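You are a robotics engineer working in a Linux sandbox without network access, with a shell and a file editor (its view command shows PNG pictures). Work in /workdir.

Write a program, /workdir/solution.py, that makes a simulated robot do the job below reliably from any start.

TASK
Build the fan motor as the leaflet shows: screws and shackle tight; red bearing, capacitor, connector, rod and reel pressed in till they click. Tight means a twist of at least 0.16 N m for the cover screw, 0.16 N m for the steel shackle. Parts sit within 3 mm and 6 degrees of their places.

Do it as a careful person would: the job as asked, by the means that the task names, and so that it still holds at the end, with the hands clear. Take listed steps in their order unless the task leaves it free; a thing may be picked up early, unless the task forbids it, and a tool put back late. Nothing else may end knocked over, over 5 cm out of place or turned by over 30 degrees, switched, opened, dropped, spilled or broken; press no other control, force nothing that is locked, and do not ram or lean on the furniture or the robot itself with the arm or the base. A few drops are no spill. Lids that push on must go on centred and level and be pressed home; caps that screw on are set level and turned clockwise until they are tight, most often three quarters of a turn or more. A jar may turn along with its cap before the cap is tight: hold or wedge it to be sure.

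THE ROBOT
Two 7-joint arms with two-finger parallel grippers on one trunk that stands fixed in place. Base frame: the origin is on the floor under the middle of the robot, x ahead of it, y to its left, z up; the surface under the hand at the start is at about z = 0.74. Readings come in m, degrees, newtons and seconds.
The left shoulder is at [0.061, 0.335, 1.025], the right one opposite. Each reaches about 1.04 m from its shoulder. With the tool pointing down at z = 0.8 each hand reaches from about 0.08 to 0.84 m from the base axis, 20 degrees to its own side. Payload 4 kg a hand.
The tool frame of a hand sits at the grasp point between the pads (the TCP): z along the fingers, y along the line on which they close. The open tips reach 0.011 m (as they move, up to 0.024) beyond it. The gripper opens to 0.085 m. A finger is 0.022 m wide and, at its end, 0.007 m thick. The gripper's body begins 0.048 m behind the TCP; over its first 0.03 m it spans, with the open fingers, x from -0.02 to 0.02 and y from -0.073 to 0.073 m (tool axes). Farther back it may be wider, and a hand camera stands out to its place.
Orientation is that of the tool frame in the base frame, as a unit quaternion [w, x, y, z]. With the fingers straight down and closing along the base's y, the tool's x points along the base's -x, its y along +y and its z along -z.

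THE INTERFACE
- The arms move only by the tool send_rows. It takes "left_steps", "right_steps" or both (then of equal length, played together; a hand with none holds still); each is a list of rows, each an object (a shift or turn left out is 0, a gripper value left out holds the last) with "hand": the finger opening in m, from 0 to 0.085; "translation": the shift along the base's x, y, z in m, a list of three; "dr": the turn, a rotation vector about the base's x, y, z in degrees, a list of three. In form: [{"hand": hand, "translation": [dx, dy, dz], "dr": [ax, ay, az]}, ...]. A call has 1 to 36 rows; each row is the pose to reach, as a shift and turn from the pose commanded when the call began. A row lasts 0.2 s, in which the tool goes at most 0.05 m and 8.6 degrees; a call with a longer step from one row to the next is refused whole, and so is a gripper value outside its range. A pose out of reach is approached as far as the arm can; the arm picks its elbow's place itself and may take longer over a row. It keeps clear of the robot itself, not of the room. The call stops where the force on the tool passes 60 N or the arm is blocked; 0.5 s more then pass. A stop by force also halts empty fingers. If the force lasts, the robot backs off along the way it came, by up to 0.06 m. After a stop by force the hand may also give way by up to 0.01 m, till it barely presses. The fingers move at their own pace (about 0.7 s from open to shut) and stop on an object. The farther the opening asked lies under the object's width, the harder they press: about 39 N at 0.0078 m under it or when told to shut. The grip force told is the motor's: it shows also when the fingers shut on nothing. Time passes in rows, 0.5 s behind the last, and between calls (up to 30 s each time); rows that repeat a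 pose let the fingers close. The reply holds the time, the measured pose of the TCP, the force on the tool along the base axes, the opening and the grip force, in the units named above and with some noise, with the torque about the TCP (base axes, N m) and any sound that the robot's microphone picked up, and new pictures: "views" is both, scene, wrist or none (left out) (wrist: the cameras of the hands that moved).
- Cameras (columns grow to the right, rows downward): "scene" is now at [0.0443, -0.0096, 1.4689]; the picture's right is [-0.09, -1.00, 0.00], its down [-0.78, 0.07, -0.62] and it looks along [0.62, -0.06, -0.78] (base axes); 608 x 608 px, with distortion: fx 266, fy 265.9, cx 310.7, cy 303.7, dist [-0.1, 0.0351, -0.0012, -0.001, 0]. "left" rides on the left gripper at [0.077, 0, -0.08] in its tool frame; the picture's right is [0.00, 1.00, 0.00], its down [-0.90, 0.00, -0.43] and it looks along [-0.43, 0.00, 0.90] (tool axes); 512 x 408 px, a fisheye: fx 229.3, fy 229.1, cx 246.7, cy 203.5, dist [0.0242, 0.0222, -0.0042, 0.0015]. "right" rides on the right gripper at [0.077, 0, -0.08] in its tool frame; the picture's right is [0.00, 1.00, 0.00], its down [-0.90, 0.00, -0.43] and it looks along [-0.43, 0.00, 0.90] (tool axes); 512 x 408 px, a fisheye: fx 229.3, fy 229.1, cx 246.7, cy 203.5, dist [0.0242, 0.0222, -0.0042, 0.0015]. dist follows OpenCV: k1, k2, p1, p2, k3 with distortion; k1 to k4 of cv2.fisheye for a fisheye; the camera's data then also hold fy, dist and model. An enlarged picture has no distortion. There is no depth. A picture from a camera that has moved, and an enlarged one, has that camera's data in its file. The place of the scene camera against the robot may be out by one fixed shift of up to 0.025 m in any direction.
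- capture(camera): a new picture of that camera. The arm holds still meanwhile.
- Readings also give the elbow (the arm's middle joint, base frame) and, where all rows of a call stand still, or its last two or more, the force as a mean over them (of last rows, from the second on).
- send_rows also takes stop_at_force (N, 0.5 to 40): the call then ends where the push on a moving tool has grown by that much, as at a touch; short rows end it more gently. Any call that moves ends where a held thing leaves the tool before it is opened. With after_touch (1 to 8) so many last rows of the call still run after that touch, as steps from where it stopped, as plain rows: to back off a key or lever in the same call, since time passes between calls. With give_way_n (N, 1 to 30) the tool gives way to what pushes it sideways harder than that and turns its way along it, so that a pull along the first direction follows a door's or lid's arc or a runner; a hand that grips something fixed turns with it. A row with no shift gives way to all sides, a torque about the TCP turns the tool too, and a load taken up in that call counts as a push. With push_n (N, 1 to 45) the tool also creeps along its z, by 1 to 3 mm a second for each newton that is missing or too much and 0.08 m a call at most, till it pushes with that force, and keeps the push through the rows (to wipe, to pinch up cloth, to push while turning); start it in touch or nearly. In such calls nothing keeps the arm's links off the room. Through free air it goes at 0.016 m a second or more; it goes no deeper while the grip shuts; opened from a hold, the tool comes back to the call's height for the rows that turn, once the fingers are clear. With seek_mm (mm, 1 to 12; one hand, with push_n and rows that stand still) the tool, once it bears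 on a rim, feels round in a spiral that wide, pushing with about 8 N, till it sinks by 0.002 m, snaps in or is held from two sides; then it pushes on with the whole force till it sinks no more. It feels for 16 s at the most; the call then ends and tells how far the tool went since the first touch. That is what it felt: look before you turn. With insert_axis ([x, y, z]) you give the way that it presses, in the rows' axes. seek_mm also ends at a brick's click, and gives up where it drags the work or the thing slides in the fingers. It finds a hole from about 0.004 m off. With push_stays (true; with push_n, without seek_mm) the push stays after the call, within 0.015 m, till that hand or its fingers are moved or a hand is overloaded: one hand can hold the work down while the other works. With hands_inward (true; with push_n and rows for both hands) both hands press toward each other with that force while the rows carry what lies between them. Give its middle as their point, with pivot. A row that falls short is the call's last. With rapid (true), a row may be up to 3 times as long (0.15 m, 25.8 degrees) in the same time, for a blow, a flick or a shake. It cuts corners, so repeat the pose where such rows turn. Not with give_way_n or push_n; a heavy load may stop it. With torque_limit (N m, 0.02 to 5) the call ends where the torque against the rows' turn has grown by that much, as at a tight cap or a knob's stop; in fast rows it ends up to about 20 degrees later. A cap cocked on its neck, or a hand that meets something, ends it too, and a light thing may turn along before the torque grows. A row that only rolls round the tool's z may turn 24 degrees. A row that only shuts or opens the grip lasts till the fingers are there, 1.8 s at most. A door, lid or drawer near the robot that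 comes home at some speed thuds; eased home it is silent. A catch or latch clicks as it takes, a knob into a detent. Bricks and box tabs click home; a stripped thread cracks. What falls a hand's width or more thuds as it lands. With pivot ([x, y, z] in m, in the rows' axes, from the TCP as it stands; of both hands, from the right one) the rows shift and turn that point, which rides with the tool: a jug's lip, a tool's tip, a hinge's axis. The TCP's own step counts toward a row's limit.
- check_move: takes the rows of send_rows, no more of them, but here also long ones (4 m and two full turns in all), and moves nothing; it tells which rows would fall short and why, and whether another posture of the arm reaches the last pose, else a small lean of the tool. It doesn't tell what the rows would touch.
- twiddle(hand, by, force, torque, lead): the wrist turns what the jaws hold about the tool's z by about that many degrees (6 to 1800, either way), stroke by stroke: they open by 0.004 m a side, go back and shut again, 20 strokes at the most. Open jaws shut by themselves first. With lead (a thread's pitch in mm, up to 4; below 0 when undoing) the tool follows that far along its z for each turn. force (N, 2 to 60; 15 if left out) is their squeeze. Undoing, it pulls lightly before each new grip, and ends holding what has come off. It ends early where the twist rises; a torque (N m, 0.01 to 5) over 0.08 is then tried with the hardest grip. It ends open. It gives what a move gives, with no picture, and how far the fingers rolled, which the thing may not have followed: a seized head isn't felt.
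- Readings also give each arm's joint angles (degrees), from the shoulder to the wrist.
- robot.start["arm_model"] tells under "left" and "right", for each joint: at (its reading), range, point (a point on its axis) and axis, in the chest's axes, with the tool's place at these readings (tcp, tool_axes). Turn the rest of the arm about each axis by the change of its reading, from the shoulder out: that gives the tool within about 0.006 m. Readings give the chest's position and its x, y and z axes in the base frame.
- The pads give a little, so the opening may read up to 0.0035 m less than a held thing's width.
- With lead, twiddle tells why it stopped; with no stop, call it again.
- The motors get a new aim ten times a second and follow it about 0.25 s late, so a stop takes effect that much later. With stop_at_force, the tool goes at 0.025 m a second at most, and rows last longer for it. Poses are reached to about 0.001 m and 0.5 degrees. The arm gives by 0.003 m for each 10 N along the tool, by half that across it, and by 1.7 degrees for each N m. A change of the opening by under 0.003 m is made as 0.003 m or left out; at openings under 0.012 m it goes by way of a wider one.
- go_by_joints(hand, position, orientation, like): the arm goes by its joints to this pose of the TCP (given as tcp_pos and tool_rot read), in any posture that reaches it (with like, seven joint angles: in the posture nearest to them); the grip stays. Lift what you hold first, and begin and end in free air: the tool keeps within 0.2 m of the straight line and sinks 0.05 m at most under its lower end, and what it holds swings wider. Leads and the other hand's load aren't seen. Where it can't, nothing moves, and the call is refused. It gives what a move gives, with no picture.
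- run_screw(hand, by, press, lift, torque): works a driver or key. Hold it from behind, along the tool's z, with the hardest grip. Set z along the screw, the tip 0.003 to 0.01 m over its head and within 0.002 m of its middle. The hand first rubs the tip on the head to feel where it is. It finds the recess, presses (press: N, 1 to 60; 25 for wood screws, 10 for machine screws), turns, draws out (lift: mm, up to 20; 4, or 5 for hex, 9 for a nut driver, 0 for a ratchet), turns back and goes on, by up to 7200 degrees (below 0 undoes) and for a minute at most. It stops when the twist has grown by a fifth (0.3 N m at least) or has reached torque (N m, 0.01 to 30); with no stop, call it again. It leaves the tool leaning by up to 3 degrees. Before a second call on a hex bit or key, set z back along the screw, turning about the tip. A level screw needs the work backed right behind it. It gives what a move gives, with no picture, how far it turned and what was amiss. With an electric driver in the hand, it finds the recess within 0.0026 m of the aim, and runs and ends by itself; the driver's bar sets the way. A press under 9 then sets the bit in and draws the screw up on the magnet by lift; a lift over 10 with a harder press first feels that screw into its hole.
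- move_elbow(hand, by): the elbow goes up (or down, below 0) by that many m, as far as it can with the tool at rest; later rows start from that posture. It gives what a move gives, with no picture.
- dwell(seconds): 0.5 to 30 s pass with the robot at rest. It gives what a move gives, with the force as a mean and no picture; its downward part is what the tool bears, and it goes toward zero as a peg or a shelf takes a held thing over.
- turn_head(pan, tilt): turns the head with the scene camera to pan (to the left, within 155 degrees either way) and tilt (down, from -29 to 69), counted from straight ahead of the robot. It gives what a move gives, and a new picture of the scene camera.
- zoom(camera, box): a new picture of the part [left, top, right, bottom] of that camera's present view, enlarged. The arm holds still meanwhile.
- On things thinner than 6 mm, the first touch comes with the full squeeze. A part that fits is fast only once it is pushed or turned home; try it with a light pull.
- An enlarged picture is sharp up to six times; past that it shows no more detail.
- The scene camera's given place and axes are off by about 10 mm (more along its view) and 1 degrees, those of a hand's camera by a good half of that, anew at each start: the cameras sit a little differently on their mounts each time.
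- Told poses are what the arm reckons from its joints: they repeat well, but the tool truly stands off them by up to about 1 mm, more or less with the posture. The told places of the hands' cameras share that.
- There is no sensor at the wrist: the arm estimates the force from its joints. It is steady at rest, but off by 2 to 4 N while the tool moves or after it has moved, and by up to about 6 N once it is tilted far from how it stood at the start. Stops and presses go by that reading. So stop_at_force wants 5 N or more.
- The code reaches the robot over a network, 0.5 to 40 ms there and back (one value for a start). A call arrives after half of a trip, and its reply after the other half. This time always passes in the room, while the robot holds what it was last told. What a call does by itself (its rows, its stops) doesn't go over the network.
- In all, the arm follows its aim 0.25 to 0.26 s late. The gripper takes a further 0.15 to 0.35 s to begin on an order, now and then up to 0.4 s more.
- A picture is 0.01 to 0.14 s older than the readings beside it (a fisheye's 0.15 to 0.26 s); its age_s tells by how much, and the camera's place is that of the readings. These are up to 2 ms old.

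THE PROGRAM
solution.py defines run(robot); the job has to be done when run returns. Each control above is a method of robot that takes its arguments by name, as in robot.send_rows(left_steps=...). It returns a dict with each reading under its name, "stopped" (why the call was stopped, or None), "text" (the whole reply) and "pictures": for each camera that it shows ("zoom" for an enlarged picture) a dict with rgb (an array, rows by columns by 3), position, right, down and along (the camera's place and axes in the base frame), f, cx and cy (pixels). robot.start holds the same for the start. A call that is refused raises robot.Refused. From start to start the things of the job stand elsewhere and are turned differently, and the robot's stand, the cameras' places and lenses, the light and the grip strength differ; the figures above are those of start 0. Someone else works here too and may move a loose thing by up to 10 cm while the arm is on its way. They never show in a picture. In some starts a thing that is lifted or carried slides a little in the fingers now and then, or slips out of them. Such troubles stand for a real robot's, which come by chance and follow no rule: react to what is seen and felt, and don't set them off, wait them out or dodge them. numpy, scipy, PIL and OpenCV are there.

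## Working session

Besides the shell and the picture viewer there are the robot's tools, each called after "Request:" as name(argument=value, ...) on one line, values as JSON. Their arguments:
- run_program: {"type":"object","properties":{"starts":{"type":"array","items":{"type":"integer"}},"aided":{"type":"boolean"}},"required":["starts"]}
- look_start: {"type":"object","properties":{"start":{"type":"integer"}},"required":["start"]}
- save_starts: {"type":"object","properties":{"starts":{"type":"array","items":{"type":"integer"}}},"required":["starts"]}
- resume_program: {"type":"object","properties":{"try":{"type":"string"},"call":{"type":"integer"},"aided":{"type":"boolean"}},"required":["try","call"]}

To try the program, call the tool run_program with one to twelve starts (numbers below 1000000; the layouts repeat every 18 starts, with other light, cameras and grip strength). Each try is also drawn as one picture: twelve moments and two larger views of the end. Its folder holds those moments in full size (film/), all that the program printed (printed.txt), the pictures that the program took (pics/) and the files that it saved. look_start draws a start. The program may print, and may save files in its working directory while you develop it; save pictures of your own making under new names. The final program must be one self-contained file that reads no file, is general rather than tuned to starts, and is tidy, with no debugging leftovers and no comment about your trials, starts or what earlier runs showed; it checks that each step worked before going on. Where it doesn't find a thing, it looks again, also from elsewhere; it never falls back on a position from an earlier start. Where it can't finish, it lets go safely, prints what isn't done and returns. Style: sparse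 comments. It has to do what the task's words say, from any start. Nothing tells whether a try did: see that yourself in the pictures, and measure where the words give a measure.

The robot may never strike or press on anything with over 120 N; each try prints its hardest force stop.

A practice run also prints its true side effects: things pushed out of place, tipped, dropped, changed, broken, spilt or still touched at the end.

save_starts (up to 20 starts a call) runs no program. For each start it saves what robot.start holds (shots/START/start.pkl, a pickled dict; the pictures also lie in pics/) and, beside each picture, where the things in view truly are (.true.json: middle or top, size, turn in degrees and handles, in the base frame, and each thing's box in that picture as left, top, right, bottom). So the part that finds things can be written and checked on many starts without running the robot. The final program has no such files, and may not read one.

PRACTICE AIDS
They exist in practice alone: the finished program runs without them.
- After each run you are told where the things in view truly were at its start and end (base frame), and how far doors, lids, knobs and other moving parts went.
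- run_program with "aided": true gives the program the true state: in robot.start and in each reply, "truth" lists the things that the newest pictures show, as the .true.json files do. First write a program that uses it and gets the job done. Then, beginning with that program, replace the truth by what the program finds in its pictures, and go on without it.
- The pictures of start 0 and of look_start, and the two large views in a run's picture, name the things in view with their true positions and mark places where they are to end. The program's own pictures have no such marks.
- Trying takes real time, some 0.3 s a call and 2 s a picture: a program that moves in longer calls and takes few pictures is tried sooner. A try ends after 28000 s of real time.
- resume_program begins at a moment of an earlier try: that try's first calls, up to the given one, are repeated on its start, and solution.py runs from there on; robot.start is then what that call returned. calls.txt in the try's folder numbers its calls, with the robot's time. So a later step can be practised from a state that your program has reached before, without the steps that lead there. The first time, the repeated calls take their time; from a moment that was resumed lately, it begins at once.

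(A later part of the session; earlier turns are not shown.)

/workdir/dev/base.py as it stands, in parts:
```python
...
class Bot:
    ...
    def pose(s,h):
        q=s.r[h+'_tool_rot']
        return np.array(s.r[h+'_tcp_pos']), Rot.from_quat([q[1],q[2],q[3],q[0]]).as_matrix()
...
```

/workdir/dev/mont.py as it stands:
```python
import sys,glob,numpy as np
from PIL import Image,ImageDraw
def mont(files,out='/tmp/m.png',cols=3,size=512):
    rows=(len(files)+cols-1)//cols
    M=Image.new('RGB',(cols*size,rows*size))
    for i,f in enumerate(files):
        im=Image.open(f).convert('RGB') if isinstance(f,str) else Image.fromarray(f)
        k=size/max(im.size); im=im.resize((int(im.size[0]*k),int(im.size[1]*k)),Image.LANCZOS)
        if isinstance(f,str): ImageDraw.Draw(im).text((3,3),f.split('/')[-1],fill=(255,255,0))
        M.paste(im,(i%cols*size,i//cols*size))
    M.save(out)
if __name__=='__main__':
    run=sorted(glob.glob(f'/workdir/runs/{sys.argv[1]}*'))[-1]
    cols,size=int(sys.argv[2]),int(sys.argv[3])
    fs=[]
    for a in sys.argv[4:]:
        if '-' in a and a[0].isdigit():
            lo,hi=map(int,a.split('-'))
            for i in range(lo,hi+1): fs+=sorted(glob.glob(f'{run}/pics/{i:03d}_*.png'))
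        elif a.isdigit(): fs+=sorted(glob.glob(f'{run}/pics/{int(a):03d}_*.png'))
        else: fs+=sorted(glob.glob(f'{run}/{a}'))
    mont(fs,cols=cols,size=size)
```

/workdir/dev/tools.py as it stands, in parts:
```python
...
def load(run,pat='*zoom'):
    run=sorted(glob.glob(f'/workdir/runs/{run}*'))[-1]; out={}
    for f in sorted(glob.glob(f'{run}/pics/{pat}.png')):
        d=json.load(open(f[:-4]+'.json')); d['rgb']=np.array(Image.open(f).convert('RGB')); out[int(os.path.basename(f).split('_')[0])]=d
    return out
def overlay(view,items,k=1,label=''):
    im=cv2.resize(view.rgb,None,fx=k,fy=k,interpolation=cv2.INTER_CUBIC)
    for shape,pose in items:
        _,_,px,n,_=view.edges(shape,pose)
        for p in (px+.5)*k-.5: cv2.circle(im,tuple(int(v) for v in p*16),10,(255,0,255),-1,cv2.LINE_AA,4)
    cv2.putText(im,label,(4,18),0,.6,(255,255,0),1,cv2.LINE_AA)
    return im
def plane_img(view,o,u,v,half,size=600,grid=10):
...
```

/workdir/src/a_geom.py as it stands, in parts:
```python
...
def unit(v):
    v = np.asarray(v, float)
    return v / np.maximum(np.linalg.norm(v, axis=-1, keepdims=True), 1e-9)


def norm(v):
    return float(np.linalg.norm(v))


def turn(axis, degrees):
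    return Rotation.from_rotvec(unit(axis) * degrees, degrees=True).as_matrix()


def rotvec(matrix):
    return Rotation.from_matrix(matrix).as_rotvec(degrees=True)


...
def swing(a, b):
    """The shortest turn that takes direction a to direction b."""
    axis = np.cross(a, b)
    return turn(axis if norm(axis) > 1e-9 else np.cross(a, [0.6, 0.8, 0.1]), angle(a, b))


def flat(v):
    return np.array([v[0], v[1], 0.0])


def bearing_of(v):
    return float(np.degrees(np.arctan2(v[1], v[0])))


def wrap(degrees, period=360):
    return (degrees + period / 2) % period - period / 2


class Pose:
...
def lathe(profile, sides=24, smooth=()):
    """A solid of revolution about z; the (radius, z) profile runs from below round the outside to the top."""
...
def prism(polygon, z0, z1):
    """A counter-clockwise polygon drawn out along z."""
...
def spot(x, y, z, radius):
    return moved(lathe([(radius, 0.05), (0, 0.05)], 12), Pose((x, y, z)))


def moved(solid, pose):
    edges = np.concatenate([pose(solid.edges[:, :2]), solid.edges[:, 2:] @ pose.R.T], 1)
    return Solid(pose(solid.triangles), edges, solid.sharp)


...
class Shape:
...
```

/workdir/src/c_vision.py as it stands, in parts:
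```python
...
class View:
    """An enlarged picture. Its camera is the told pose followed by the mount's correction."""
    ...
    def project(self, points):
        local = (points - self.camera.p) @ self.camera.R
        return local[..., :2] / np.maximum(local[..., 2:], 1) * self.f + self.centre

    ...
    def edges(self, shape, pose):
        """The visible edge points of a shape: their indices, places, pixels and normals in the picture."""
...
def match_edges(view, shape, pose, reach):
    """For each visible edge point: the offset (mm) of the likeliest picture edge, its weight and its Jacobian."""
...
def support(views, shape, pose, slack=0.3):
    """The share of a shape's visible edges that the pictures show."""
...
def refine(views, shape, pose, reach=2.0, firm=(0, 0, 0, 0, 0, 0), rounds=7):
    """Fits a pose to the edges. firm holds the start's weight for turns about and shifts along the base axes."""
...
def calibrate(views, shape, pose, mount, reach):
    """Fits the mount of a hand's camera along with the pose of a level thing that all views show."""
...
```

View /tmp/m.png

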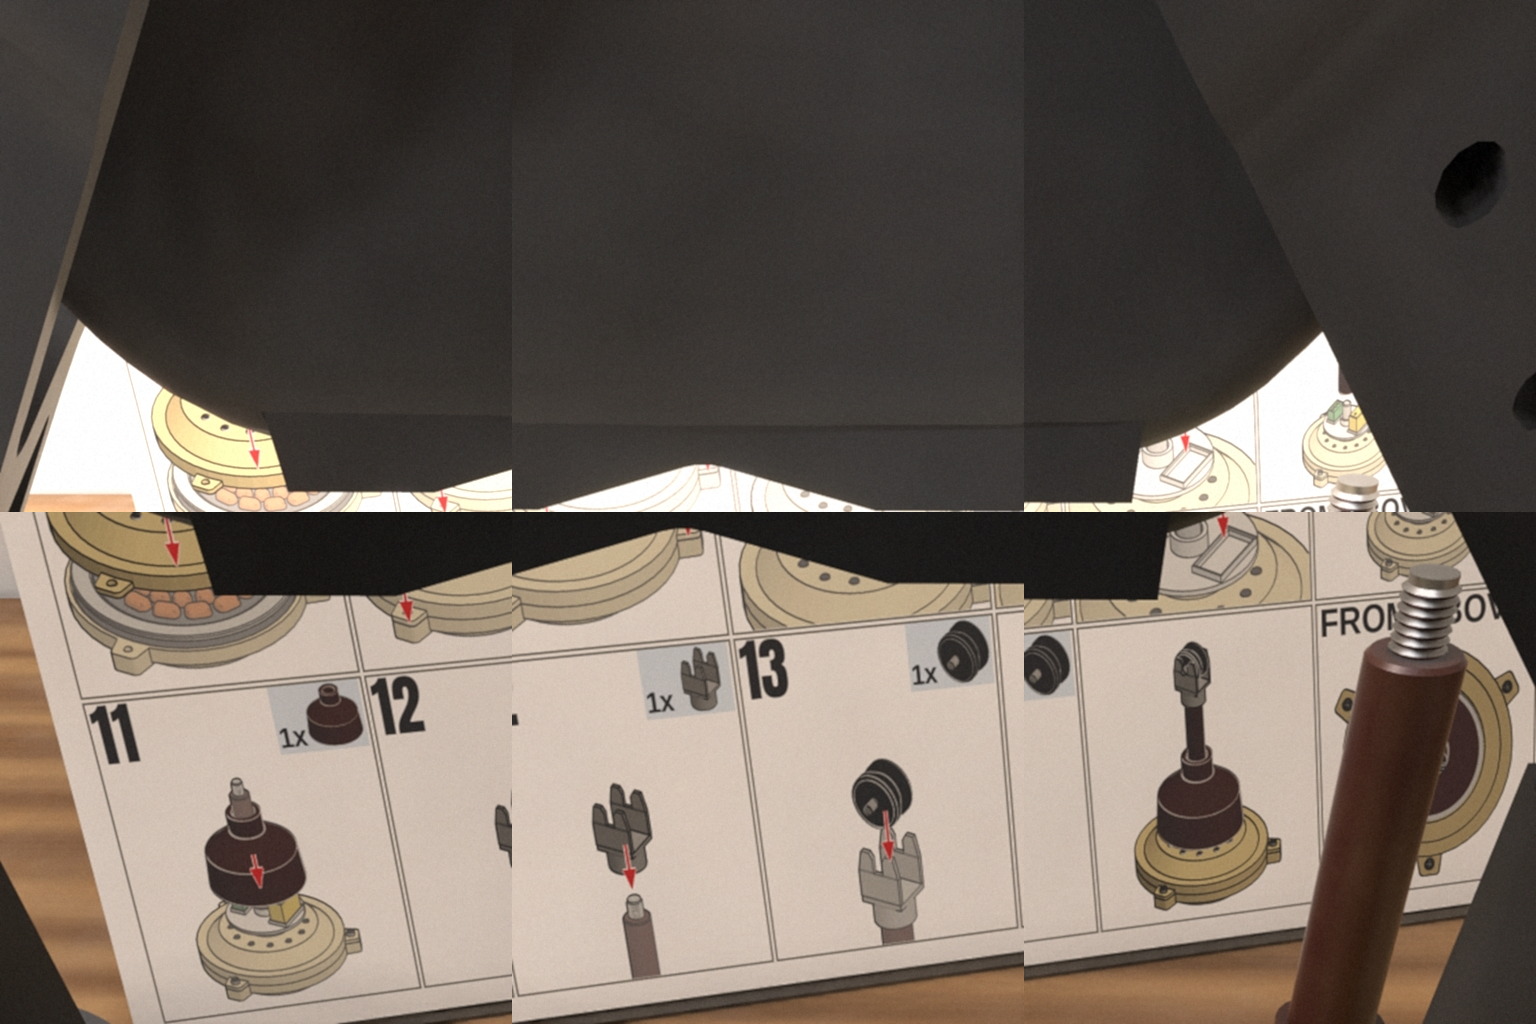

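```bash
cd /workdir; cat > /tmp/a.py <<'E'
exec(open('/workdir/dev/tools.py').read())
from scipy.optimize import least_squares
D=load('005')
H=np.array([[427+84*np.cos(a),-90+84*np.sin(a),781] for a in np.radians([180,60,-60])])
res={}
for hand,ks in (('right',[4,12,20,29,37,40,42,50,53,61]),('left',[108,111,113,115,118,120])):
    obs=[]
    for k in ks:
        v=View(D[k]); g=v.rgb[...,0].astype(np.float32)
        bh=cv2.morphologyEx(g,cv2.MORPH_BLACKHAT,cv2.getStructuringElement(cv2.MORPH_ELLIPSE,(21,21)))
        n,lab,st,cen=cv2.connectedComponentsWithStats((bh>70).astype(np.uint8))
        for j,h in enumerate(H):
            p=v.project(h)
            c=[i for i in range(1,n) if 40<st[i,4]<200 and norm(cen[i]-p)<32 and max(st[i,2:4])<19]
            if len(c)==1: obs.append((v,j,cen[c[0]],k))
    def f(x):
        m=Pose(x[3:6],Rotation.from_rotvec(x[:3],degrees=True).as_matrix()); o=[]
        for v,j,c,k in obs:
            v.camera=v.told@m; o.append(v.project(x[6+3*j:9+3*j])-c)
        return np.concatenate(o)
    r=least_squares(f,np.r_[np.zeros(6),H.ravel()],loss='soft_l1')
    print(hand,len(obs),r.x[:6],r.x[6:].reshape(3,3),np.std(r.fun)); P=r.x[6:].reshape(3,3); print(P.mean(0),np.linalg.norm(P-P.mean(0),axis=1))
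    res[hand]=Pose(r.x[3:6],Rotation.from_rotvec(r.x[:3],degrees=True).as_matrix())
    if hand=='right': c=P.mean(0)
pickle.dump({k:(v.p,v.R) for k,v in res.items()},open('/workdir/dev/m3.pkl','wb'))
m=res['right']
mont([plane_img(View(D[20],m),c,X,Y,100,760),plane_img(View(D[29],m),[c[0],c[1],766],-Y,Z,100,760)],cols=2,size=760)
E
python3 /tmp/a.py
```

```text
right 24 [-0.14  0.41 -0.81 -7.57  8.14  1.23] [[ 348.48  -90.71  779.39]
 [ 474.16  -16.19  779.9 ]
 [ 475.59 -162.27  780.25]] 0.8600728784538478
[432.74 -89.72 779.85] [84.27 84.39 84.26]
left 14 [-0.55 -0.7   0.45  5.52  0.29 10.09] [[ 349.91  -88.22  780.31]
 [ 476.42  -16.54  780.53]
 [ 475.51 -162.33  780.77]] 0.6191573956942616
[433.95 -89.03 780.53] [84.04 84.02 84.27]Traceback (most recent call last):
  File "/tmp/a.py", line 27, in <module>
    mont([plane_img(View(D[20],m),c,X,Y,100,760),plane_img(View(D[29],m),[c[0],c[1],766],-Y,Z,100,760)],cols=2,size=760)
          ~~~~~~~~~^^^^^^^^^^^^^^^^^^^^^^^^^^^^^
  File "<string>", line 21, in plane_img
ValueError: operands could not be broadcast together with shapes (0,) (1,760,3) 
```

```bash
cd /workdir; cat >> dev/tools.py <<'E'
M3={k:Pose(*v) for k,v in pickle.load(open('/workdir/dev/m3.pkl','rb')).items()}
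E
cat > /tmp/a.py <<'E'
exec(open('/workdir/dev/tools.py').read())
D=load('005'); m=M3['right']; c=[433,-89.7,780]
mont([plane_img(View(D[20],m),c,X,Y,100,760),plane_img(View(D[61],m),c,turn(Z,60)@-Y,Z,100,760)],cols=2,size=760)
E
python3 /tmp/a.py
```

```text
(no output)
```

View /tmp/m.png

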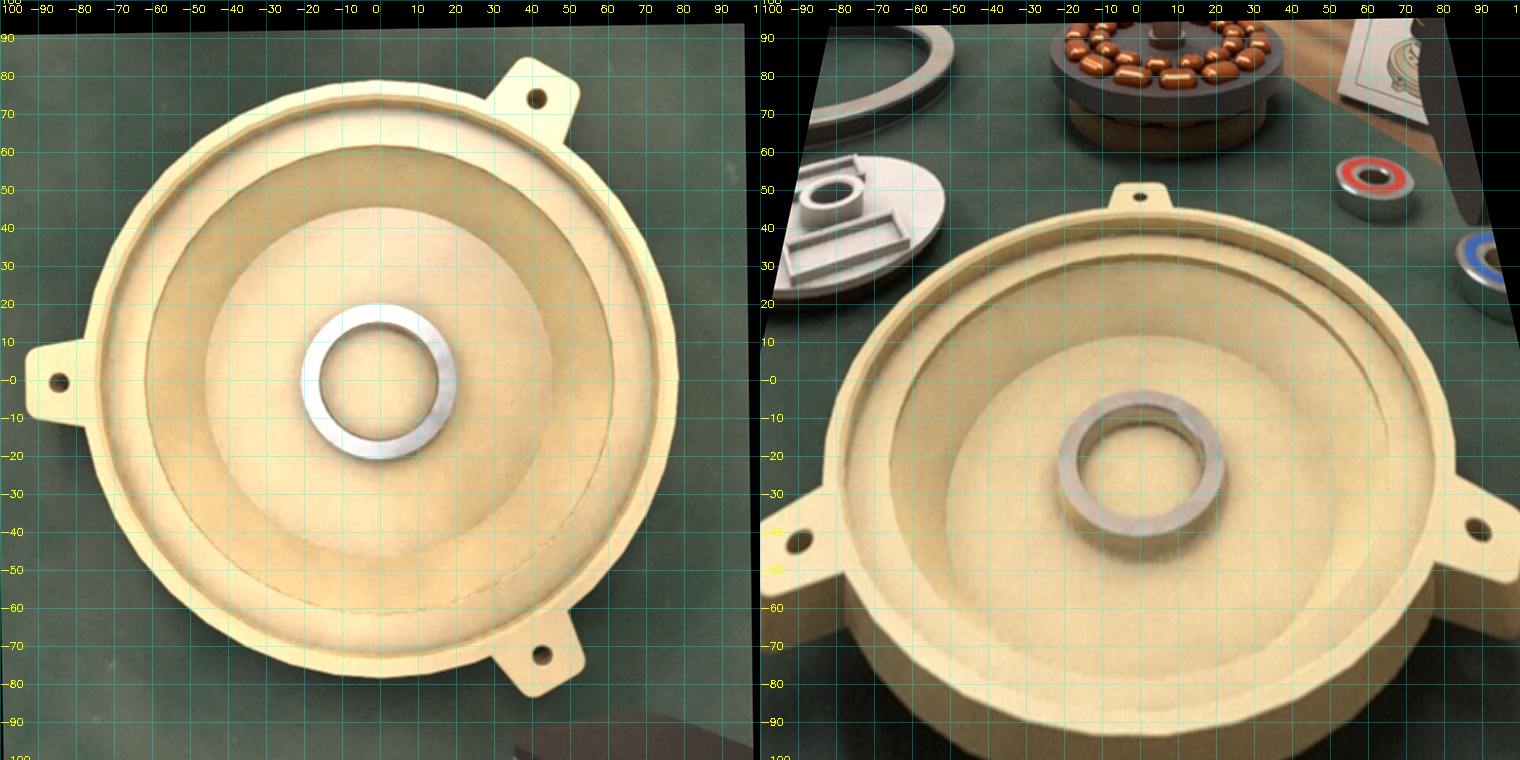

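```bash
cd /workdir; cat >> dev/tools.py <<'E'
def tune(views,prof,extra,pose,sides=48,spacing=3,smooth=(),wins=(2.5,2,1.5,1,.7,.5,.4,.4),fixed=(),anchor=None,show=True):
    prof=np.array(prof,float)
    for w in wins:
        S=Shape(spacing,lathe(prof,sides,smooth),*extra); ne=len(S.solids[0].edges)
        rz=np.c_[np.hypot(*S.points[:,:2].T),S.points[:,2]]
        ring=np.argmin(np.linalg.norm(rz[:,None]-prof,axis=2),1)
        n=len(prof); J=[];O=[];W=[]
        for v in views:
            sh,o,wt,pull,pts=match_edges(v,S,pose,w)
            j=np.zeros((len(sh),2*n+2)); j[:,-2:]=pull[:,:2]
            for i,s in enumerate(sh):
                if S.source[s]>=ne: continue
                rad=pose.R@unit(flat(S.points[s]))
                if abs(S.tangents[s]@np.cross(Z,unit(flat(S.points[s]))))>.7:
                    j[i,2*ring[s]]=pull[i]@rad; j[i,2*ring[s]+1]=pull[i]@pose.R[:,2]
                else:
                    e=S.solids[0].edges[S.source[s]]
                    ab=[np.argmin(np.linalg.norm(prof-[np.hypot(*q[:2]),q[2]],axis=1)) for q in e[:2]]
                    t=norm(S.points[s]-e[0])/norm(e[1]-e[0])
                    j[i,2*ab[0]]=(1-t)*pull[i]@rad; j[i,2*ab[1]]=t*pull[i]@rad
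            J.append(j);O.append(o);W.append(wt)
        J,O,W=map(np.concatenate,(J,O,W)); x=np.zeros(2*n+2); reg=np.full(2*n+2,1.0)
        for i in range(n):
            if prof[i,0]==0 or i in fixed: reg[2*i:2*i+2]=1e6
        for k in (1,.5,.3):
            ww=W/(1+((O-J@x)/(k*w))**2)**2
            x=np.linalg.solve(J.T*ww@J+np.diag(reg),J.T*ww@O)
        prof+=x[:-2].reshape(n,2); pose=pose+np.r_[x[-2:],0]
    info=np.diag(J.T*ww@J)[:-2].reshape(n,2)
    if show: print('pose',pose.p,' '.join(f'({r:.2f},{z:.2f})[{a:.0f},{b:.0f}]' for (r,z),(a,b) in zip(prof,info)))
    return prof,pose,Shape(spacing,lathe(prof,sides,smooth),*extra)
E
cat > /tmp/a.py <<'E'
exec(open('/workdir/dev/tools.py').read())
D=load('005')
prof=[(0,0),(52,0),(78.5,17),(78.5,29),(75.4,29),(74.3,27),(74.3,21),(63.5,21),(50,4),(22,4),(22,10),(16.7,10),(16.2,4),(0,4)]
def ears(z0,z1): 
    return [moved(s,Pose(R=turn(Z,a))) for a in (180,60,-60) for s in (prism([(77,-11.6),(92,-9.3),(93,-8),(93,8),(92,9.3),(77,11.6)],z0,z1),spot(84.3,0,z1,2.6))]
out=[]
for hand,ks in (('right',[4,12,20,29,37,40,42,50,53,61]),('left',[108,111,113,115,118,120])):
    m=M3[hand]; V=[View(D[k],m) for k in ks]; pose=Pose((433.3,-89.5,751.3))
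    for it in range(3):
        S=Shape(3,lathe(prof,48),*ears(17,29))
        t=time.time(); pose,m=calibrate(V,S,pose,m,1.5); print(pose.p,pose.yaw,m.p,rotvec(m.R),time.time()-t)
        if hand=='right': prof,pose,S=tune(V,prof,ears(17,29),pose,fixed=(1,))
    for v in V:
        q=refine([v],S,pose,1,firm=(1e4,1e4,0,0,0,1e4)); print(q.p-pose.p,round(q.yaw-pose.yaw,2),round(support([v],S,q),2),end=' | ')
    M3[hand]=m
    if hand=='right': out=[overlay(V[i],[(S,pose)],1.5) for i in (3,8)]
pickle.dump({k:(v.p,v.R) for k,v in M3.items()},open('/workdir/dev/m3.pkl','wb'))
mont(out,cols=2,size=768)
E
python3 /tmp/a.py
```

```text
[433.25 -89.75 751.63] 0.4675756196436934 [-7.82  8.89  0.49] [-0.09  0.44 -0.61] 0.4526064395904541
pose [433.28 -89.76 751.63] (0.00,0.00)[0,0] (52.00,0.00)[0,0] (78.53,18.96)[399,39] (78.61,28.91)[1015,237] (73.99,27.42)[696,183] (73.98,27.45)[690,187] (73.90,21.24)[210,79] (63.60,21.47)[622,154] (50.12,4.02)[250,38] (19.31,1.30)[21,3] (21.94,8.79)[212,25] (17.07,8.58)[169,15] (17.59,1.95)[34,7] (0.00,4.00)[0,0]
[433.31 -89.71 751.72] 0.4933006503767608 [-8.18  8.86  0.54] [-0.12  0.51 -0.64] 0.3353283405303955
pose [433.31 -89.72 751.72] (0.00,0.00)[0,0] (52.00,0.00)[0,0] (78.48,18.82)[406,41] (78.62,28.91)[1124,250] (73.95,27.49)[708,195] (73.95,27.50)[708,196] (73.75,21.39)[220,80] (63.60,21.49)[635,159] (50.11,4.06)[261,42] (18.19,-1.22)[8,4] (21.93,8.84)[238,33] (17.06,8.63)[173,16] (18.99,0.73)[33,11] (0.00,4.00)[0,0]
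[433.31 -89.72 751.74] 0.4889638464079514 [-8.13  8.85  0.54] [-0.12  0.5  -0.64] 0.3241455554962158
pose [433.31 -89.73 751.74] (0.00,0.00)[0,0] (52.00,0.00)[0,0] (78.47,18.80)[410,40] (78.61,28.92)[1124,251] (73.93,27.52)[959,266] (73.95,27.53)[465,132] (73.73,21.41)[223,80] (63.59,21.52)[638,161] (50.10,4.08)[263,42] (17.55,-2.04)[6,3] (21.93,8.86)[241,34] (17.06,8.66)[171,16] (19.13,0.76)[30,10] (0.00,4.00)[0,0]
[-0.13 -0.09 -0.  ] 0.12 0.57 | [-0.08 -0.02  0.  ] 0.07 0.6 | [0.14 0.28 0.  ] -0.03 0.64 | [ 0.62 -0.64  0.  ] 0.21 0.49 | [ 0.21 -0.03 -0.  ] -0.08 0.65 | [-0.14 -0.24 -0.  ] -0.09 0.61 | [-1.44  0.31 -0.  ] -0.03 0.57 | [0.02 0.02 0.  ] -0.09 0.56 | [-0.69  0.54  0.  ] 0.14 0.54 | [-0.02  0.04 -0.  ] 0.31 0.54 | [433.77 -89.4  751.58] -0.8093254713723017 [6.16 1.09 9.14] [-0.35 -0.88  0.66] 0.22208857536315918
[433.77 -89.4  751.58] -0.8109949472985742 [6.17 1.09 9.14] [-0.35 -0.89  0.66] 0.19578838348388672
[433.77 -89.4  751.58] -0.8108567948310451 [6.17 1.09 9.14] [-0.35 -0.89  0.66] 0.18598651885986328
[ 0.36 -0.48  0.  ] 0.04 0.51 | [-0.    0.07  0.  ] 0.18 0.61 | [-0.18 -0.01 -0.  ] 0.06 0.59 | [0.73 0.33 0.  ] 0.05 0.59 | [ 0.07 -0.05 -0.  ] -0.01 0.61 | [-0.2 -0.  -0. ] 0.08 0.52 | 
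```

View /tmp/m.png

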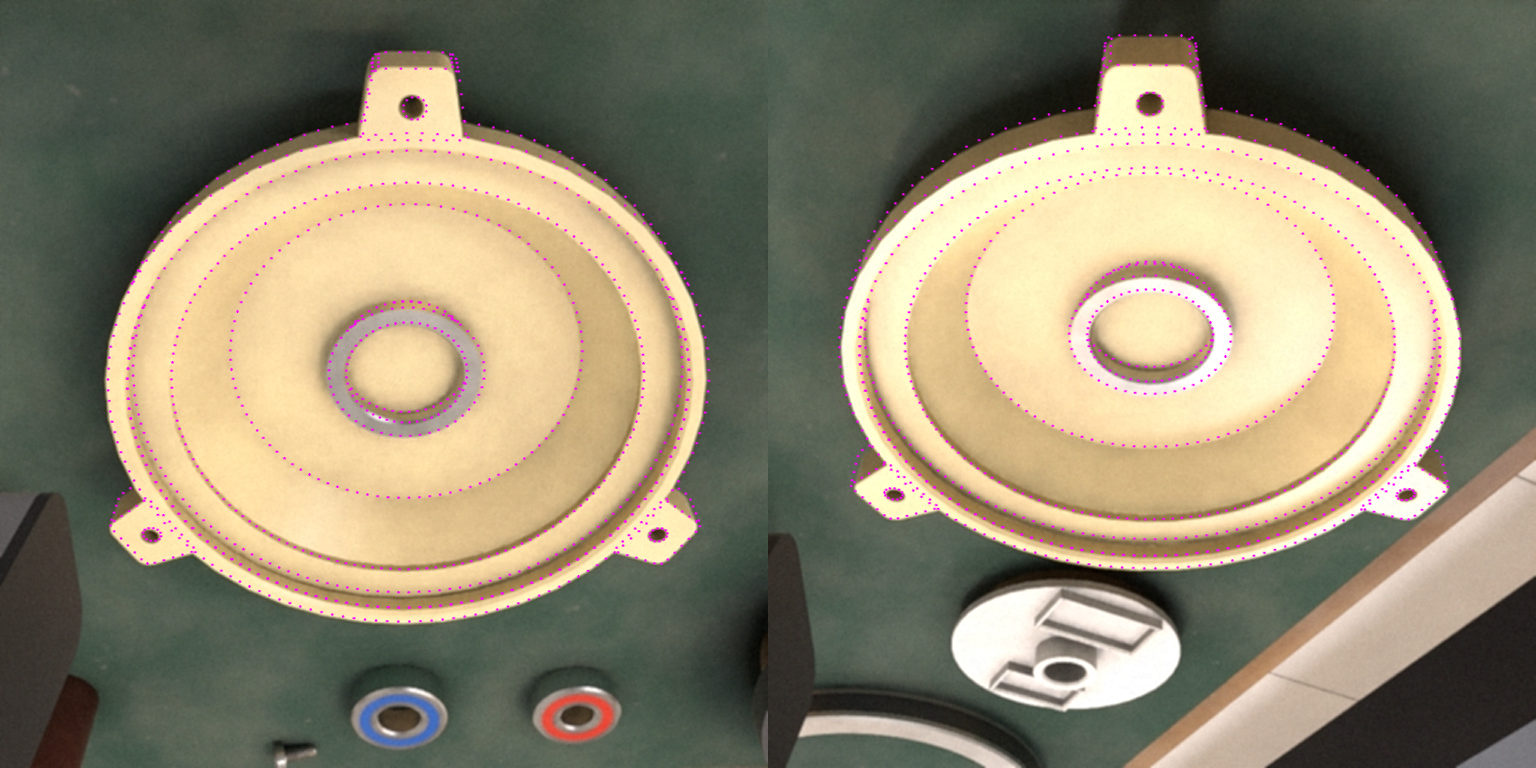

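```bash
cd /workdir; cat > src/d_arm.py <<'E'
# ---------------------------------------------------------------- arms

class Trouble(Exception):
    """A step did not work."""


DOWN = np.diag([-1.0, 1.0, -1.0])
SIDES = {"left": 1, "right": -1}


def tool_turn(yaw, pointing=-Z):
    return swing(-Z, pointing) @ turn(Z, yaw) @ DOWN


def tool_yaw(R):
    return bearing_of((swing(R[:, 2], -Z) @ R @ DOWN)[:, 0])


def window(lens, local, radius):
    """The box of a camera's picture that holds a ball, given in the camera's frame."""
    middle, half = local[:2] / local[2], radius / local[2]
    rim = np.c_[middle + half * np.array([(-1, 0), (0, -1), (1, 0), (0, 1)]), np.ones(4)]
    K = np.array([[lens["f"], 0, lens["cx"]], [0, lens.get("fy", lens["f"]), lens["cy"]], [0, 0, 1]])
    project = cv2.fisheye.projectPoints if lens.get("model") == "fisheye" else cv2.projectPoints
    pixels = project(rim[None], np.zeros(3), np.zeros(3), K, np.array(lens.get("dist", np.zeros(4)), float))[0]
    size = np.array(lens["rgb"].shape[1::-1])
    corners = np.clip(pixels.reshape(4, 2)[[0, 1, 2, 3], [0, 1, 0, 1]], 0, np.tile(size, 2))
    if local[2] < 10 or min(corners[2:] - corners[:2]) < 12:
        raise Trouble("the place is out of the camera's view")
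    return [int(round(c)) for c in corners]


class Arm:
    def __init__(self, robot, side, readings):
        self.robot, self.side, self.readings = robot, side, readings
        self.lens = robot.start["pictures"][side]
        self.lens_pose = self.pose.inv() @ View(self.lens).told
        self.mount = Pose()
        self.easy_yaw = -135 * SIDES[side]

    def read(self, name):
        return np.array(self.readings[f"{self.side}_{name}"], float)

    @property
    def pose(self):
        return Pose(self.read("tcp_pos") * 1000, Rotation.from_quat(np.roll(self.read("tool_rot"), -1)).as_matrix())

    @property
    def width(self):
        return float(self.read("gripper_width")) * 1000

    @property
    def camera(self):
        """The camera's pose in the tool's frame."""
        return self.lens_pose @ self.mount

    def call(self, name, **arguments):
        try:
            reply = getattr(self.robot, name)(**arguments)
        except self.robot.Refused as refusal:
            raise Trouble(f"{name} was refused: {refusal}")
        self.readings.update(reply)
        return reply

    def yaw_of(self, R):
        """The tool's yaw, counted within the range that the wrist can roll through."""
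        return self.easy_yaw + wrap(tool_yaw(R) - self.easy_yaw)

    def between(self, a, b, shares):
        yaw, last = self.yaw_of(a.R), self.yaw_of(b.R)
        if abs(wrap(last - yaw)) < 12:
            last = yaw + wrap(last - yaw)
        return [Pose(a.p + s * (b.p - a.p), tool_turn(yaw + s * (last - yaw), a.R[:, 2] + s * (b.R[:, 2] - a.R[:, 2])))
                for s in shares]

    def route(self, start, goals, step, swivel=7.5):
        poses = []
        for goal in goals:
            probe = [start] + self.between(start, goal, np.arange(1, 9) / 8)
            turning = 8 * max(norm(rotvec(b.R @ a.R.T)) for a, b in zip(probe, probe[1:]))
            count = int(np.ceil(max(norm(goal.p - start.p) / step, turning / swivel, 1)))
            poses += self.between(start, goal, np.arange(1, count + 1) / count)
            start = goal
        return poses

    @staticmethod
    def rows(start, poses, width=None):
        rows = [{"translation": ((q.p - start.p) / 1000).tolist(), "dr": rotvec(q.R @ start.R.T).tolist()}
                for q in poses]
        return rows if width is None else [dict(row, hand=float(np.clip(width, 0, 85)) / 1000) for row in rows]

    def send(self, rows, **options):
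        return self.call("send_rows", **{self.side + "_steps": rows}, **options)

    def move(self, *goals, width=None, step=45, **options):
        poses = self.route(self.pose, goals, step) + [goals[-1]]
        while poses:
            count = 22 if len(poses) > 36 or any(norm(rotvec(q.R @ self.pose.R.T)) > 170 for q in poses) else 36
            part, poses = poses[:count], poses[count:]
            reply = self.send(self.rows(self.pose, part, width), **options)
            if reply["stopped"]:
                break
            poses = poses and self.route(self.pose, poses[:1], step) + poses[1:]
        return reply

    def grip(self, width):
        return self.send([{"hand": float(np.clip(width, 0, 85)) / 1000}])

    def aiming(self, point, distance, R):
        """The tool's pose whose camera looks straight at a point."""
        return Pose(point - R @ self.camera(distance * Z), R)

    def view(self, point, radius, blockers=None):
        local = (self.pose @ self.camera).inv()(point)
        reply = self.call("zoom", camera=self.side, box=window(self.lens, local, radius))
        return View(reply["pictures"]["zoom"], self.mount, blockers)
E
cat > dev/hdr.py <<'E'
import glob,json,sys,os,pickle,time
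for _f in sorted(glob.glob('/workdir/src/*.py')): exec(compile(open(_f).read(),_f,'exec'))
np.set_printoptions(precision=2,suppress=True,linewidth=200)
M3={k:Pose(*v) for k,v in pickle.load(open('/workdir/dev/m3.pkl','rb')).items()}
PL=dict(lower=[433,-90,766],top=[528,-365,770],strip=[394,-300,760],reel=[394,-390,770],shackle=[394,-445,777],cap=[487,-233,760],con=[299,-178,754],spacer=[414,-231,756],blue=[584,-90,757],red=[584,-25,757],rod=[584,-215,820],bracket=[384,60,763],stator=[554,90,800],ring=[404,210,759],canopy=[567,315,789],driver=[337,-365,767])
PL={k:np.array(v,float) for k,v in PL.items()}
LOG=[]
def keep(tag,arm,v,**k):
    LOG.append(dict(tag=tag,side=arm.side,pic=dict(rgb=v.rgb,position=v.told.p/1000,right=v.told.R[:,0],down=v.told.R[:,1],along=v.told.R[:,2],f=v.f,cx=v.centre[0],cy=v.centre[1]),readings={k:x for k,x in arm.readings.items() if k not in('pictures','text','truth','arm_model')},**k))
    pickle.dump(LOG[-1],open(f'k{len(LOG):03d}.pkl','wb')); return v
def arms(robot):
    rd=dict(robot.start); return Arm(robot,'left',rd),Arm(robot,'right',rd)
E
cat >> dev/tools.py <<'E'
def kept(run):
    run=sorted(glob.glob(f'/workdir/runs/{run}*'))[-1]
    return [pickle.load(open(f,'rb')) for f in sorted(glob.glob(run+'/k*.pkl'))]
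def tcp(e,side=None):
    s=side or e['side']; r=e['readings']; return Pose(np.array(r[s+'_tcp_pos'])*1000,Rotation.from_quat(np.roll(r[s+'_tool_rot'],-1)).as_matrix())
E
cat > solution.py <<'E'
exec(open('/workdir/dev/hdr.py').read())
def run(robot):
    L,R=arms(robot); L.mount,R.mount=M3['left'],M3['right']; t0=time.time()
    print(L.lens_pose.p,L.lens_pose.R,R.lens_pose.p,R.lens_pose.R)
    c=PL['lower']
    for A,B in ((R,L),(L,R)):
        s=SIDES[A.side]
        B.move(Pose((400,-s*500,1080),DOWN))
        for yaw,lean,off,d in ((0,0,(0,0),250),(0,0,(0,120),250),(0,0,(0,-120),250),(0,0,(90,0),260),(0,0,(0,0),380),(60,0,(0,0),260),(120,0,(0,0),260),(180,0,(0,0),260),(180,0,(0,100),260),(240,0,(0,0),260),(120,25,(0,0),280),(90,-20,(0,0),280),(0,-25,(0,0),300)):
            Rm=turn(Z,-s*yaw)@turn(Y,lean)@DOWN
            g=A.aiming(c+np.r_[off,0],d,Rm); g.p[2]=max(g.p[2],930)
            r=A.move(g); 
            if r['stopped']: print(r['stopped'])
            keep('cal',A,A.view(c,100)); print(A.side,yaw,lean,A.pose.p-g.p,rotvec(A.pose.R@g.R.T),A.read('joint angles'))
    for yaw,lean,d in ((-90,-35,380),(-90,20,340),(0,20,340),(0,-45,360)):
        L.move(L.aiming(np.array([520,170,766.]),d,turn(Z,yaw)@turn(Y,lean)@DOWN))
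        for k,r in (('bracket',55),('stator',80),('ring',90),('canopy',70)):
            try: keep(k,L,L.view(PL[k],r))
            except Trouble as e: print(k,e)
    L.move(Pose((450,300,1050),DOWN))
    R.move(Pose((450,-50,1000),tool_turn(90)))
    for w in (85,50,30,10,0):
        R.grip(w); keep('own',R,R.view(R.pose((0,0,5)),60)); print(w,R.width,R.read('grasp_force'))
    L.move(L.aiming(np.array([450,-50,1050.]),300,turn(Z,-90)@turn(Y,-60)@DOWN))
    for yaw,w in ((90,0),(90,30),(90,85),(0,85)):
        R.move(Pose((450,-50,1000),tool_turn(yaw)),width=w); R.grip(w); keep('other',L,L.view(np.array([450,-50,1060.]),130))
    print(time.time()-t0)
E
```

```text
(no output)
```

Request:
run_program(starts=[3], aided=true)

```text
start 3: the program ran to its end; ended at 96 s after 99 calls; force stops 0; side effects: none; picture: runs/006_start3/film.png
truly, at the start (base frame, m): rotor ring middle [0.404, 0.21, 0.759], turned -90.0 degrees; copper stator middle [0.554, 0.09, 0.802], turned -90.0 degrees; brass spacer middle [0.414, -0.231, 0.756], turned -7.0 degrees; blue bearing middle [0.584, -0.09, 0.757], turned -90.0 degrees; top motor cover middle [0.522, -0.365, 0.769], turned -90.0 degrees; white bracket middle [0.384, 0.06, 0.763], turned -90.0 degrees; brown canopy middle [0.567, 0.315, 0.789], turned 169.0 degrees; red bearing middle [0.584, -0.025, 0.757], turned -90.0 degrees; yellow capacitor middle [0.487, -0.233, 0.76], turned 24.0 degrees; green connector middle [0.299, -0.178, 0.754], turned -180.0 degrees; short down rod middle [0.584, -0.215, 0.821], turned -90.0 degrees; steel shackle middle [0.394, -0.445, 0.777], turned -90.0 degrees; rubber reel middle [0.394, -0.39, 0.769], turned -90.0 degrees; cross screwdriver middle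 [0.337, -0.365, 0.767], turned -90.0 degrees; lower motor cover middle [0.427, -0.09, 0.766], turned -90.0 degrees; fan job board middle [0.469, -0.09, 0.754], turned -90.0 degrees
truly, at the end (base frame, m): rotor ring middle [0.404, 0.21, 0.759], turned -90.0 degrees; copper stator middle [0.554, 0.09, 0.802], turned -90.0 degrees; brass spacer middle [0.414, -0.231, 0.756], turned -7.0 degrees; blue bearing middle [0.584, -0.09, 0.757], turned -90.0 degrees; top motor cover middle [0.522, -0.365, 0.769], turned -90.0 degrees; white bracket middle [0.384, 0.06, 0.763], turned -90.0 degrees; brown canopy middle [0.567, 0.315, 0.789], turned 169.0 degrees; red bearing middle [0.584, -0.025, 0.757], turned -90.0 degrees; cover screw middle [0.394, -0.3, 0.76], turned -90.0 degrees; cover screw middle [0.519, -0.491, 0.743], turned -170.0 degrees; yellow capacitor middle [0.487, -0.233, 0.76], turned 24.0 degrees; green connector middle [0.299, -0.178, 0.754], turned -180.0 degrees; short down rod middle [0.584, -0.215, 0.821], turned -90.0 degrees; steel shackle middle [0.394, -0.445, 0.777], turned -90.0 degrees; rubber reel middle [0.394, -0.39, 0.769], turned -90.0 degrees; lower motor cover middle [0.427, -0.09, 0.766], turned -90.0 degrees
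 0.9 -0.5 -0.4] [0. 0. 0.] [  87.7   66.4  100.5   87.8  -66.4  100.5 -175.5]
right 0 0 [-0.9 -0.8  0.8] [0.11 0.   0.  ] [  74.8   56.3  105.4  114.1  -53.5   88.6 -136.5]
right 0 0 [ 0.32  0.48 -1.3 ] [-0.11  0.11  0.  ] [  71.7   63.4   97.2   89.5  -63.2   96.7 -158.9]
right 0 0 [-0.15 -0.54  0.52] [ 0.11 -0.11  0.  ] [  94.    53.9  115.2  100.4  -48.8  103.3 -160.3]
right 60 0 [0.11 0.74 0.3 ] [ 0.06 -0.1   0.1 ] [ 81.8  48.1  90.3 106.  -49.2  79.6 -99.4]
right 120 0 [ 0.49 -0.44 -0.1 ] [-0.1   0.06 -0.1 ] [ 71.4  40.   72.8  99.7 -40.3  71.6 -48.4]
right 180 0 [-0.12 -0.08  0.1 ] [-0.   -0.11  0.11] [ 63.5  36.7  55.9  92.5 -32.2  68.2  -0.5]
right 180 0 [-0.62  0.42 -0.4 ] [-0.11 -0.11  0.11] [ 67.7  43.2  53.8  80.  -34.9  74.2 -12. ]
right 240 0 [0.69 0.06 0.4 ] [ 0.1   0.06 -0.41] [ 59.7  33.2  40.8  90.5 -23.4  65.1  46.1]
right 120 25 [-0.04 -0.16 -0.59] [0.03 0.06 0.14] [ 95.3  54.4  84.6  94.7 -31.2  73.1 -69.5]
right 90 -20 [-0.15  0.05  1.  ] [ 0.2  -0.19  0.13] [ 55.   32.5  73.9 114.2 -53.2  73.8 -47.8]
right 0 -25 [-0.19  0.31 -0.3 ] [ 0.27  0.18 -0.17] [ 108.5   84.1  136.9  131.1  -65.2   97.8 -149.3]
left 0 0 [-0.53 -0.36  0.  ] [0.11 0.   0.  ] [ 24.6  48.  -55.2  75.   38.9  76.4 100.7]
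left 0 0 [0.57 0.34 0.1 ] [-0.11  0.    0.  ] [  5.4  39.9 -60.9  94.1  37.   68.4 105.1]
left 0 0 [-1.43  0.14 -0.1 ] [0.11 0.   0.  ] [ 42.7  58.6 -50.1  46.6  41.   87.7 103.4]
left 0 0 [ 1.22  0.18 -0.1 ] [-0.11  0.    0.  ] [ 24.   54.2 -53.2  59.9  40.9  82.6 111.7]
left 0 0 [-0.82 -0.65  0.28] [ 0.   -0.11  0.  ] [ 26.8  38.8 -59.2  70.6  32.7  87.5  98.9]
left 60 0 [ 0.51  0.67 -0.1 ] [ 0.17  0.3  -0.1 ] [ 14.9  52.9 -69.7  79.   48.9  81.2 156.5]
left 120 0 [-19.01  -1.01  -0.6 ] [-0.16  0.04 29.03] [  17.1   81.8 -115.9   76.3   87.6  116.9  175.1]
left 180 0 [-41.62  34.52  -0.4 ] [ 0.   -0.13 89.03] [  17.    81.7 -115.8   76.5   87.5  116.9  175. ]
left 180 0 [-42.42 -65.48  -0.5 ] [ 0.   -0.13 88.54] [  17.    81.7 -115.7   76.7   87.4  116.9  175.3]
left 240 0 [-24.11  72.43  -0.3 ] [ -0.21  -0.06 148.54] [  16.8   81.7 -115.8   76.9   87.3  116.9  175.2]
left 120 25 [ 14.42  63.16 -20.17] [-24.22   6.85  27.59] [  16.9   81.6 -115.7   76.9   87.2  116.9  175.5]
left 90 -20 [-0.04  0.32  0.3 ] [ 0.3  -0.13  0.19] [  -5.9   86.  -121.6  101.3   82.2  100.5  171.5]
left 0 -25 [-0.69  0.14  0.8 ] [ 0.05 -0.41 -0.22] [ 32.8  59.  -87.   99.9  79.2  98.7  50.6]
85 85.1 0.0
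50 50.4 0.1
30 30.4 0.1
10 10.3 0.1
0 0.0 27.4
134.86943244934082
```

```bash
cd /workdir; head -12 runs/006_start3/printed.txt | tail -6; cat > /tmp/a.py <<'E'
exec(open('/workdir/dev/tools.py').read())
for s in range(18):
    d=pickle.load(open(f'shots/{s}/start.pkl','rb')); print(s,d['left_joint angles'],d['right_joint angles'])
K=kept('006')
own=[e for e in K if e['tag']=='own']; oth=[e for e in K if e['tag']=='other']
ims=[]
for e in oth:
    T=tcp(e,'right'); v=View(e['pic'],M3['left'])
    ims.append(plane_img(v,T.p,-X,Z,0.1+130,760) if 0 else plane_img(v,T((0,0,-60)),X,Z,130,760))
mont([ims[0],ims[2]],cols=2,size=760,out='/tmp/m1.png')
mont([ims[3],ims[1]],cols=2,size=760,out='/tmp/m2.png')
mont([e['pic']['rgb'] for e in own],cols=5,size=320)
E
python3 /tmp/a.py
```

```text
right 0 0 [ 0.9 -0.5 -0.4] [0. 0. 0.] [  87.7   66.4  100.5   87.8  -66.4  100.5 -175.5]
right 0 0 [-0.9 -0.8  0.8] [0.11 0.   0.  ] [  74.8   56.3  105.4  114.1  -53.5   88.6 -136.5]
right 0 0 [ 0.32  0.48 -1.3 ] [-0.11  0.11  0.  ] [  71.7   63.4   97.2   89.5  -63.2   96.7 -158.9]
right 0 0 [-0.15 -0.54  0.52] [ 0.11 -0.11  0.  ] [  94.    53.9  115.2  100.4  -48.8  103.3 -160.3]
right 60 0 [0.11 0.74 0.3 ] [ 0.06 -0.1   0.1 ] [ 81.8  48.1  90.3 106.  -49.2  79.6 -99.4]
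right 120 0 [ 0.49 -0.44 -0.1 ] [-0.1   0.06 -0.1 ] [ 71.4  40.   72.8  99.7 -40.3  71.6 -48.4]
0 [6.3, 30.2, -27.7, 72.3, 13.7, 80.6, 147.0] [29.9, 24.3, 55.9, 87.8, -20.4, 78.6, -152.4]
1 [-38.3, 31.5, -71.0, 78.3, 29.6, 90.3, 150.4] [13.3, 20.8, -25.1, 75.7, 8.8, 85.3, 142.2]
2 [-39.3, 26.5, -68.7, 88.1, 24.7, 82.5, 149.4] [-9.3, 30.6, -46.8, 76.9, 22.0, 81.8, 143.4]
3 [12.1, 20.2, -25.9, 75.4, 8.7, 86.3, 142.8] [37.1, 20.8, 62.4, 85.1, -18.4, 85.2, -154.7]
4 [18.8, 22.2, -20.3, 74.0, 7.5, 85.1, 141.7] [24.2, 21.2, 53.7, 92.9, -17.6, 74.9, -147.7]
5 [1.5, 14.3, -27.8, 89.1, 6.8, 78.3, 150.2] [-8.6, 31.6, -47.3, 77.1, 22.9, 81.0, 142.2]
6 [18.6, 21.7, -20.2, 72.3, 7.3, 87.2, 142.1] [-43.3, 28.7, -79.0, 82.0, 28.2, 91.7, 146.9]
7 [8.4, 17.0, -23.9, 85.4, 7.0, 79.0, 147.2] [-33.5, 20.5, -73.4, 87.5, 19.7, 86.5, 139.9]
8 [7.3, 20.9, -31.6, 81.2, 10.9, 80.9, 141.1] [-41.6, 29.7, -78.4, 82.4, 29.0, 90.9, 145.4]
9 [-0.9, 15.8, -33.0, 86.2, 8.6, 80.7, 147.5] [-28.1, 30.3, -65.3, 82.7, 27.4, 84.2, 143.2]
10 [21.3, 22.4, 37.8, 82.1, -13.9, 80.1, -163.2] [5.6, 19.6, -32.8, 77.8, 10.5, 85.7, 142.4]
11 [-8.1, 18.4, -46.1, 81.0, 13.1, 86.2, 142.7] [-8.7, 18.5, -44.9, 87.7, 13.2, 79.2, 142.9]
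12 [1.4, 9.3, -21.3, 88.5, 3.4, 82.9, 157.1] [-15.0, 18.2, -52.5, 83.6, 14.4, 85.3, 142.7]
13 [1.7, 9.4, -21.3, 87.4, 3.4, 83.8, 156.9] [14.6, 21.2, -24.6, 73.3, 8.7, 87.3, 141.9]
14 [-9.0, 12.8, -37.7, 87.0, 7.9, 82.8, 151.0] [6.9, 19.9, -31.5, 78.1, 10.3, 84.8, 142.2]
15 [42.1, 22.3, 67.3, 84.6, -20.6, 86.5, -155.1] [24.1, 23.3, -15.0, 70.6, 5.9, 86.8, 141.6]
16 [12.7, 19.8, -24.8, 74.7, 8.2, 87.2, 143.3] [-29.9, 33.2, -69.1, 85.8, 31.1, 82.2, 139.8]
17 [6.3, 19.3, -30.3, 81.2, 9.5, 82.2, 143.3] [-21.7, 30.6, -54.7, 88.5, 25.6, 74.2, 143.7]
```

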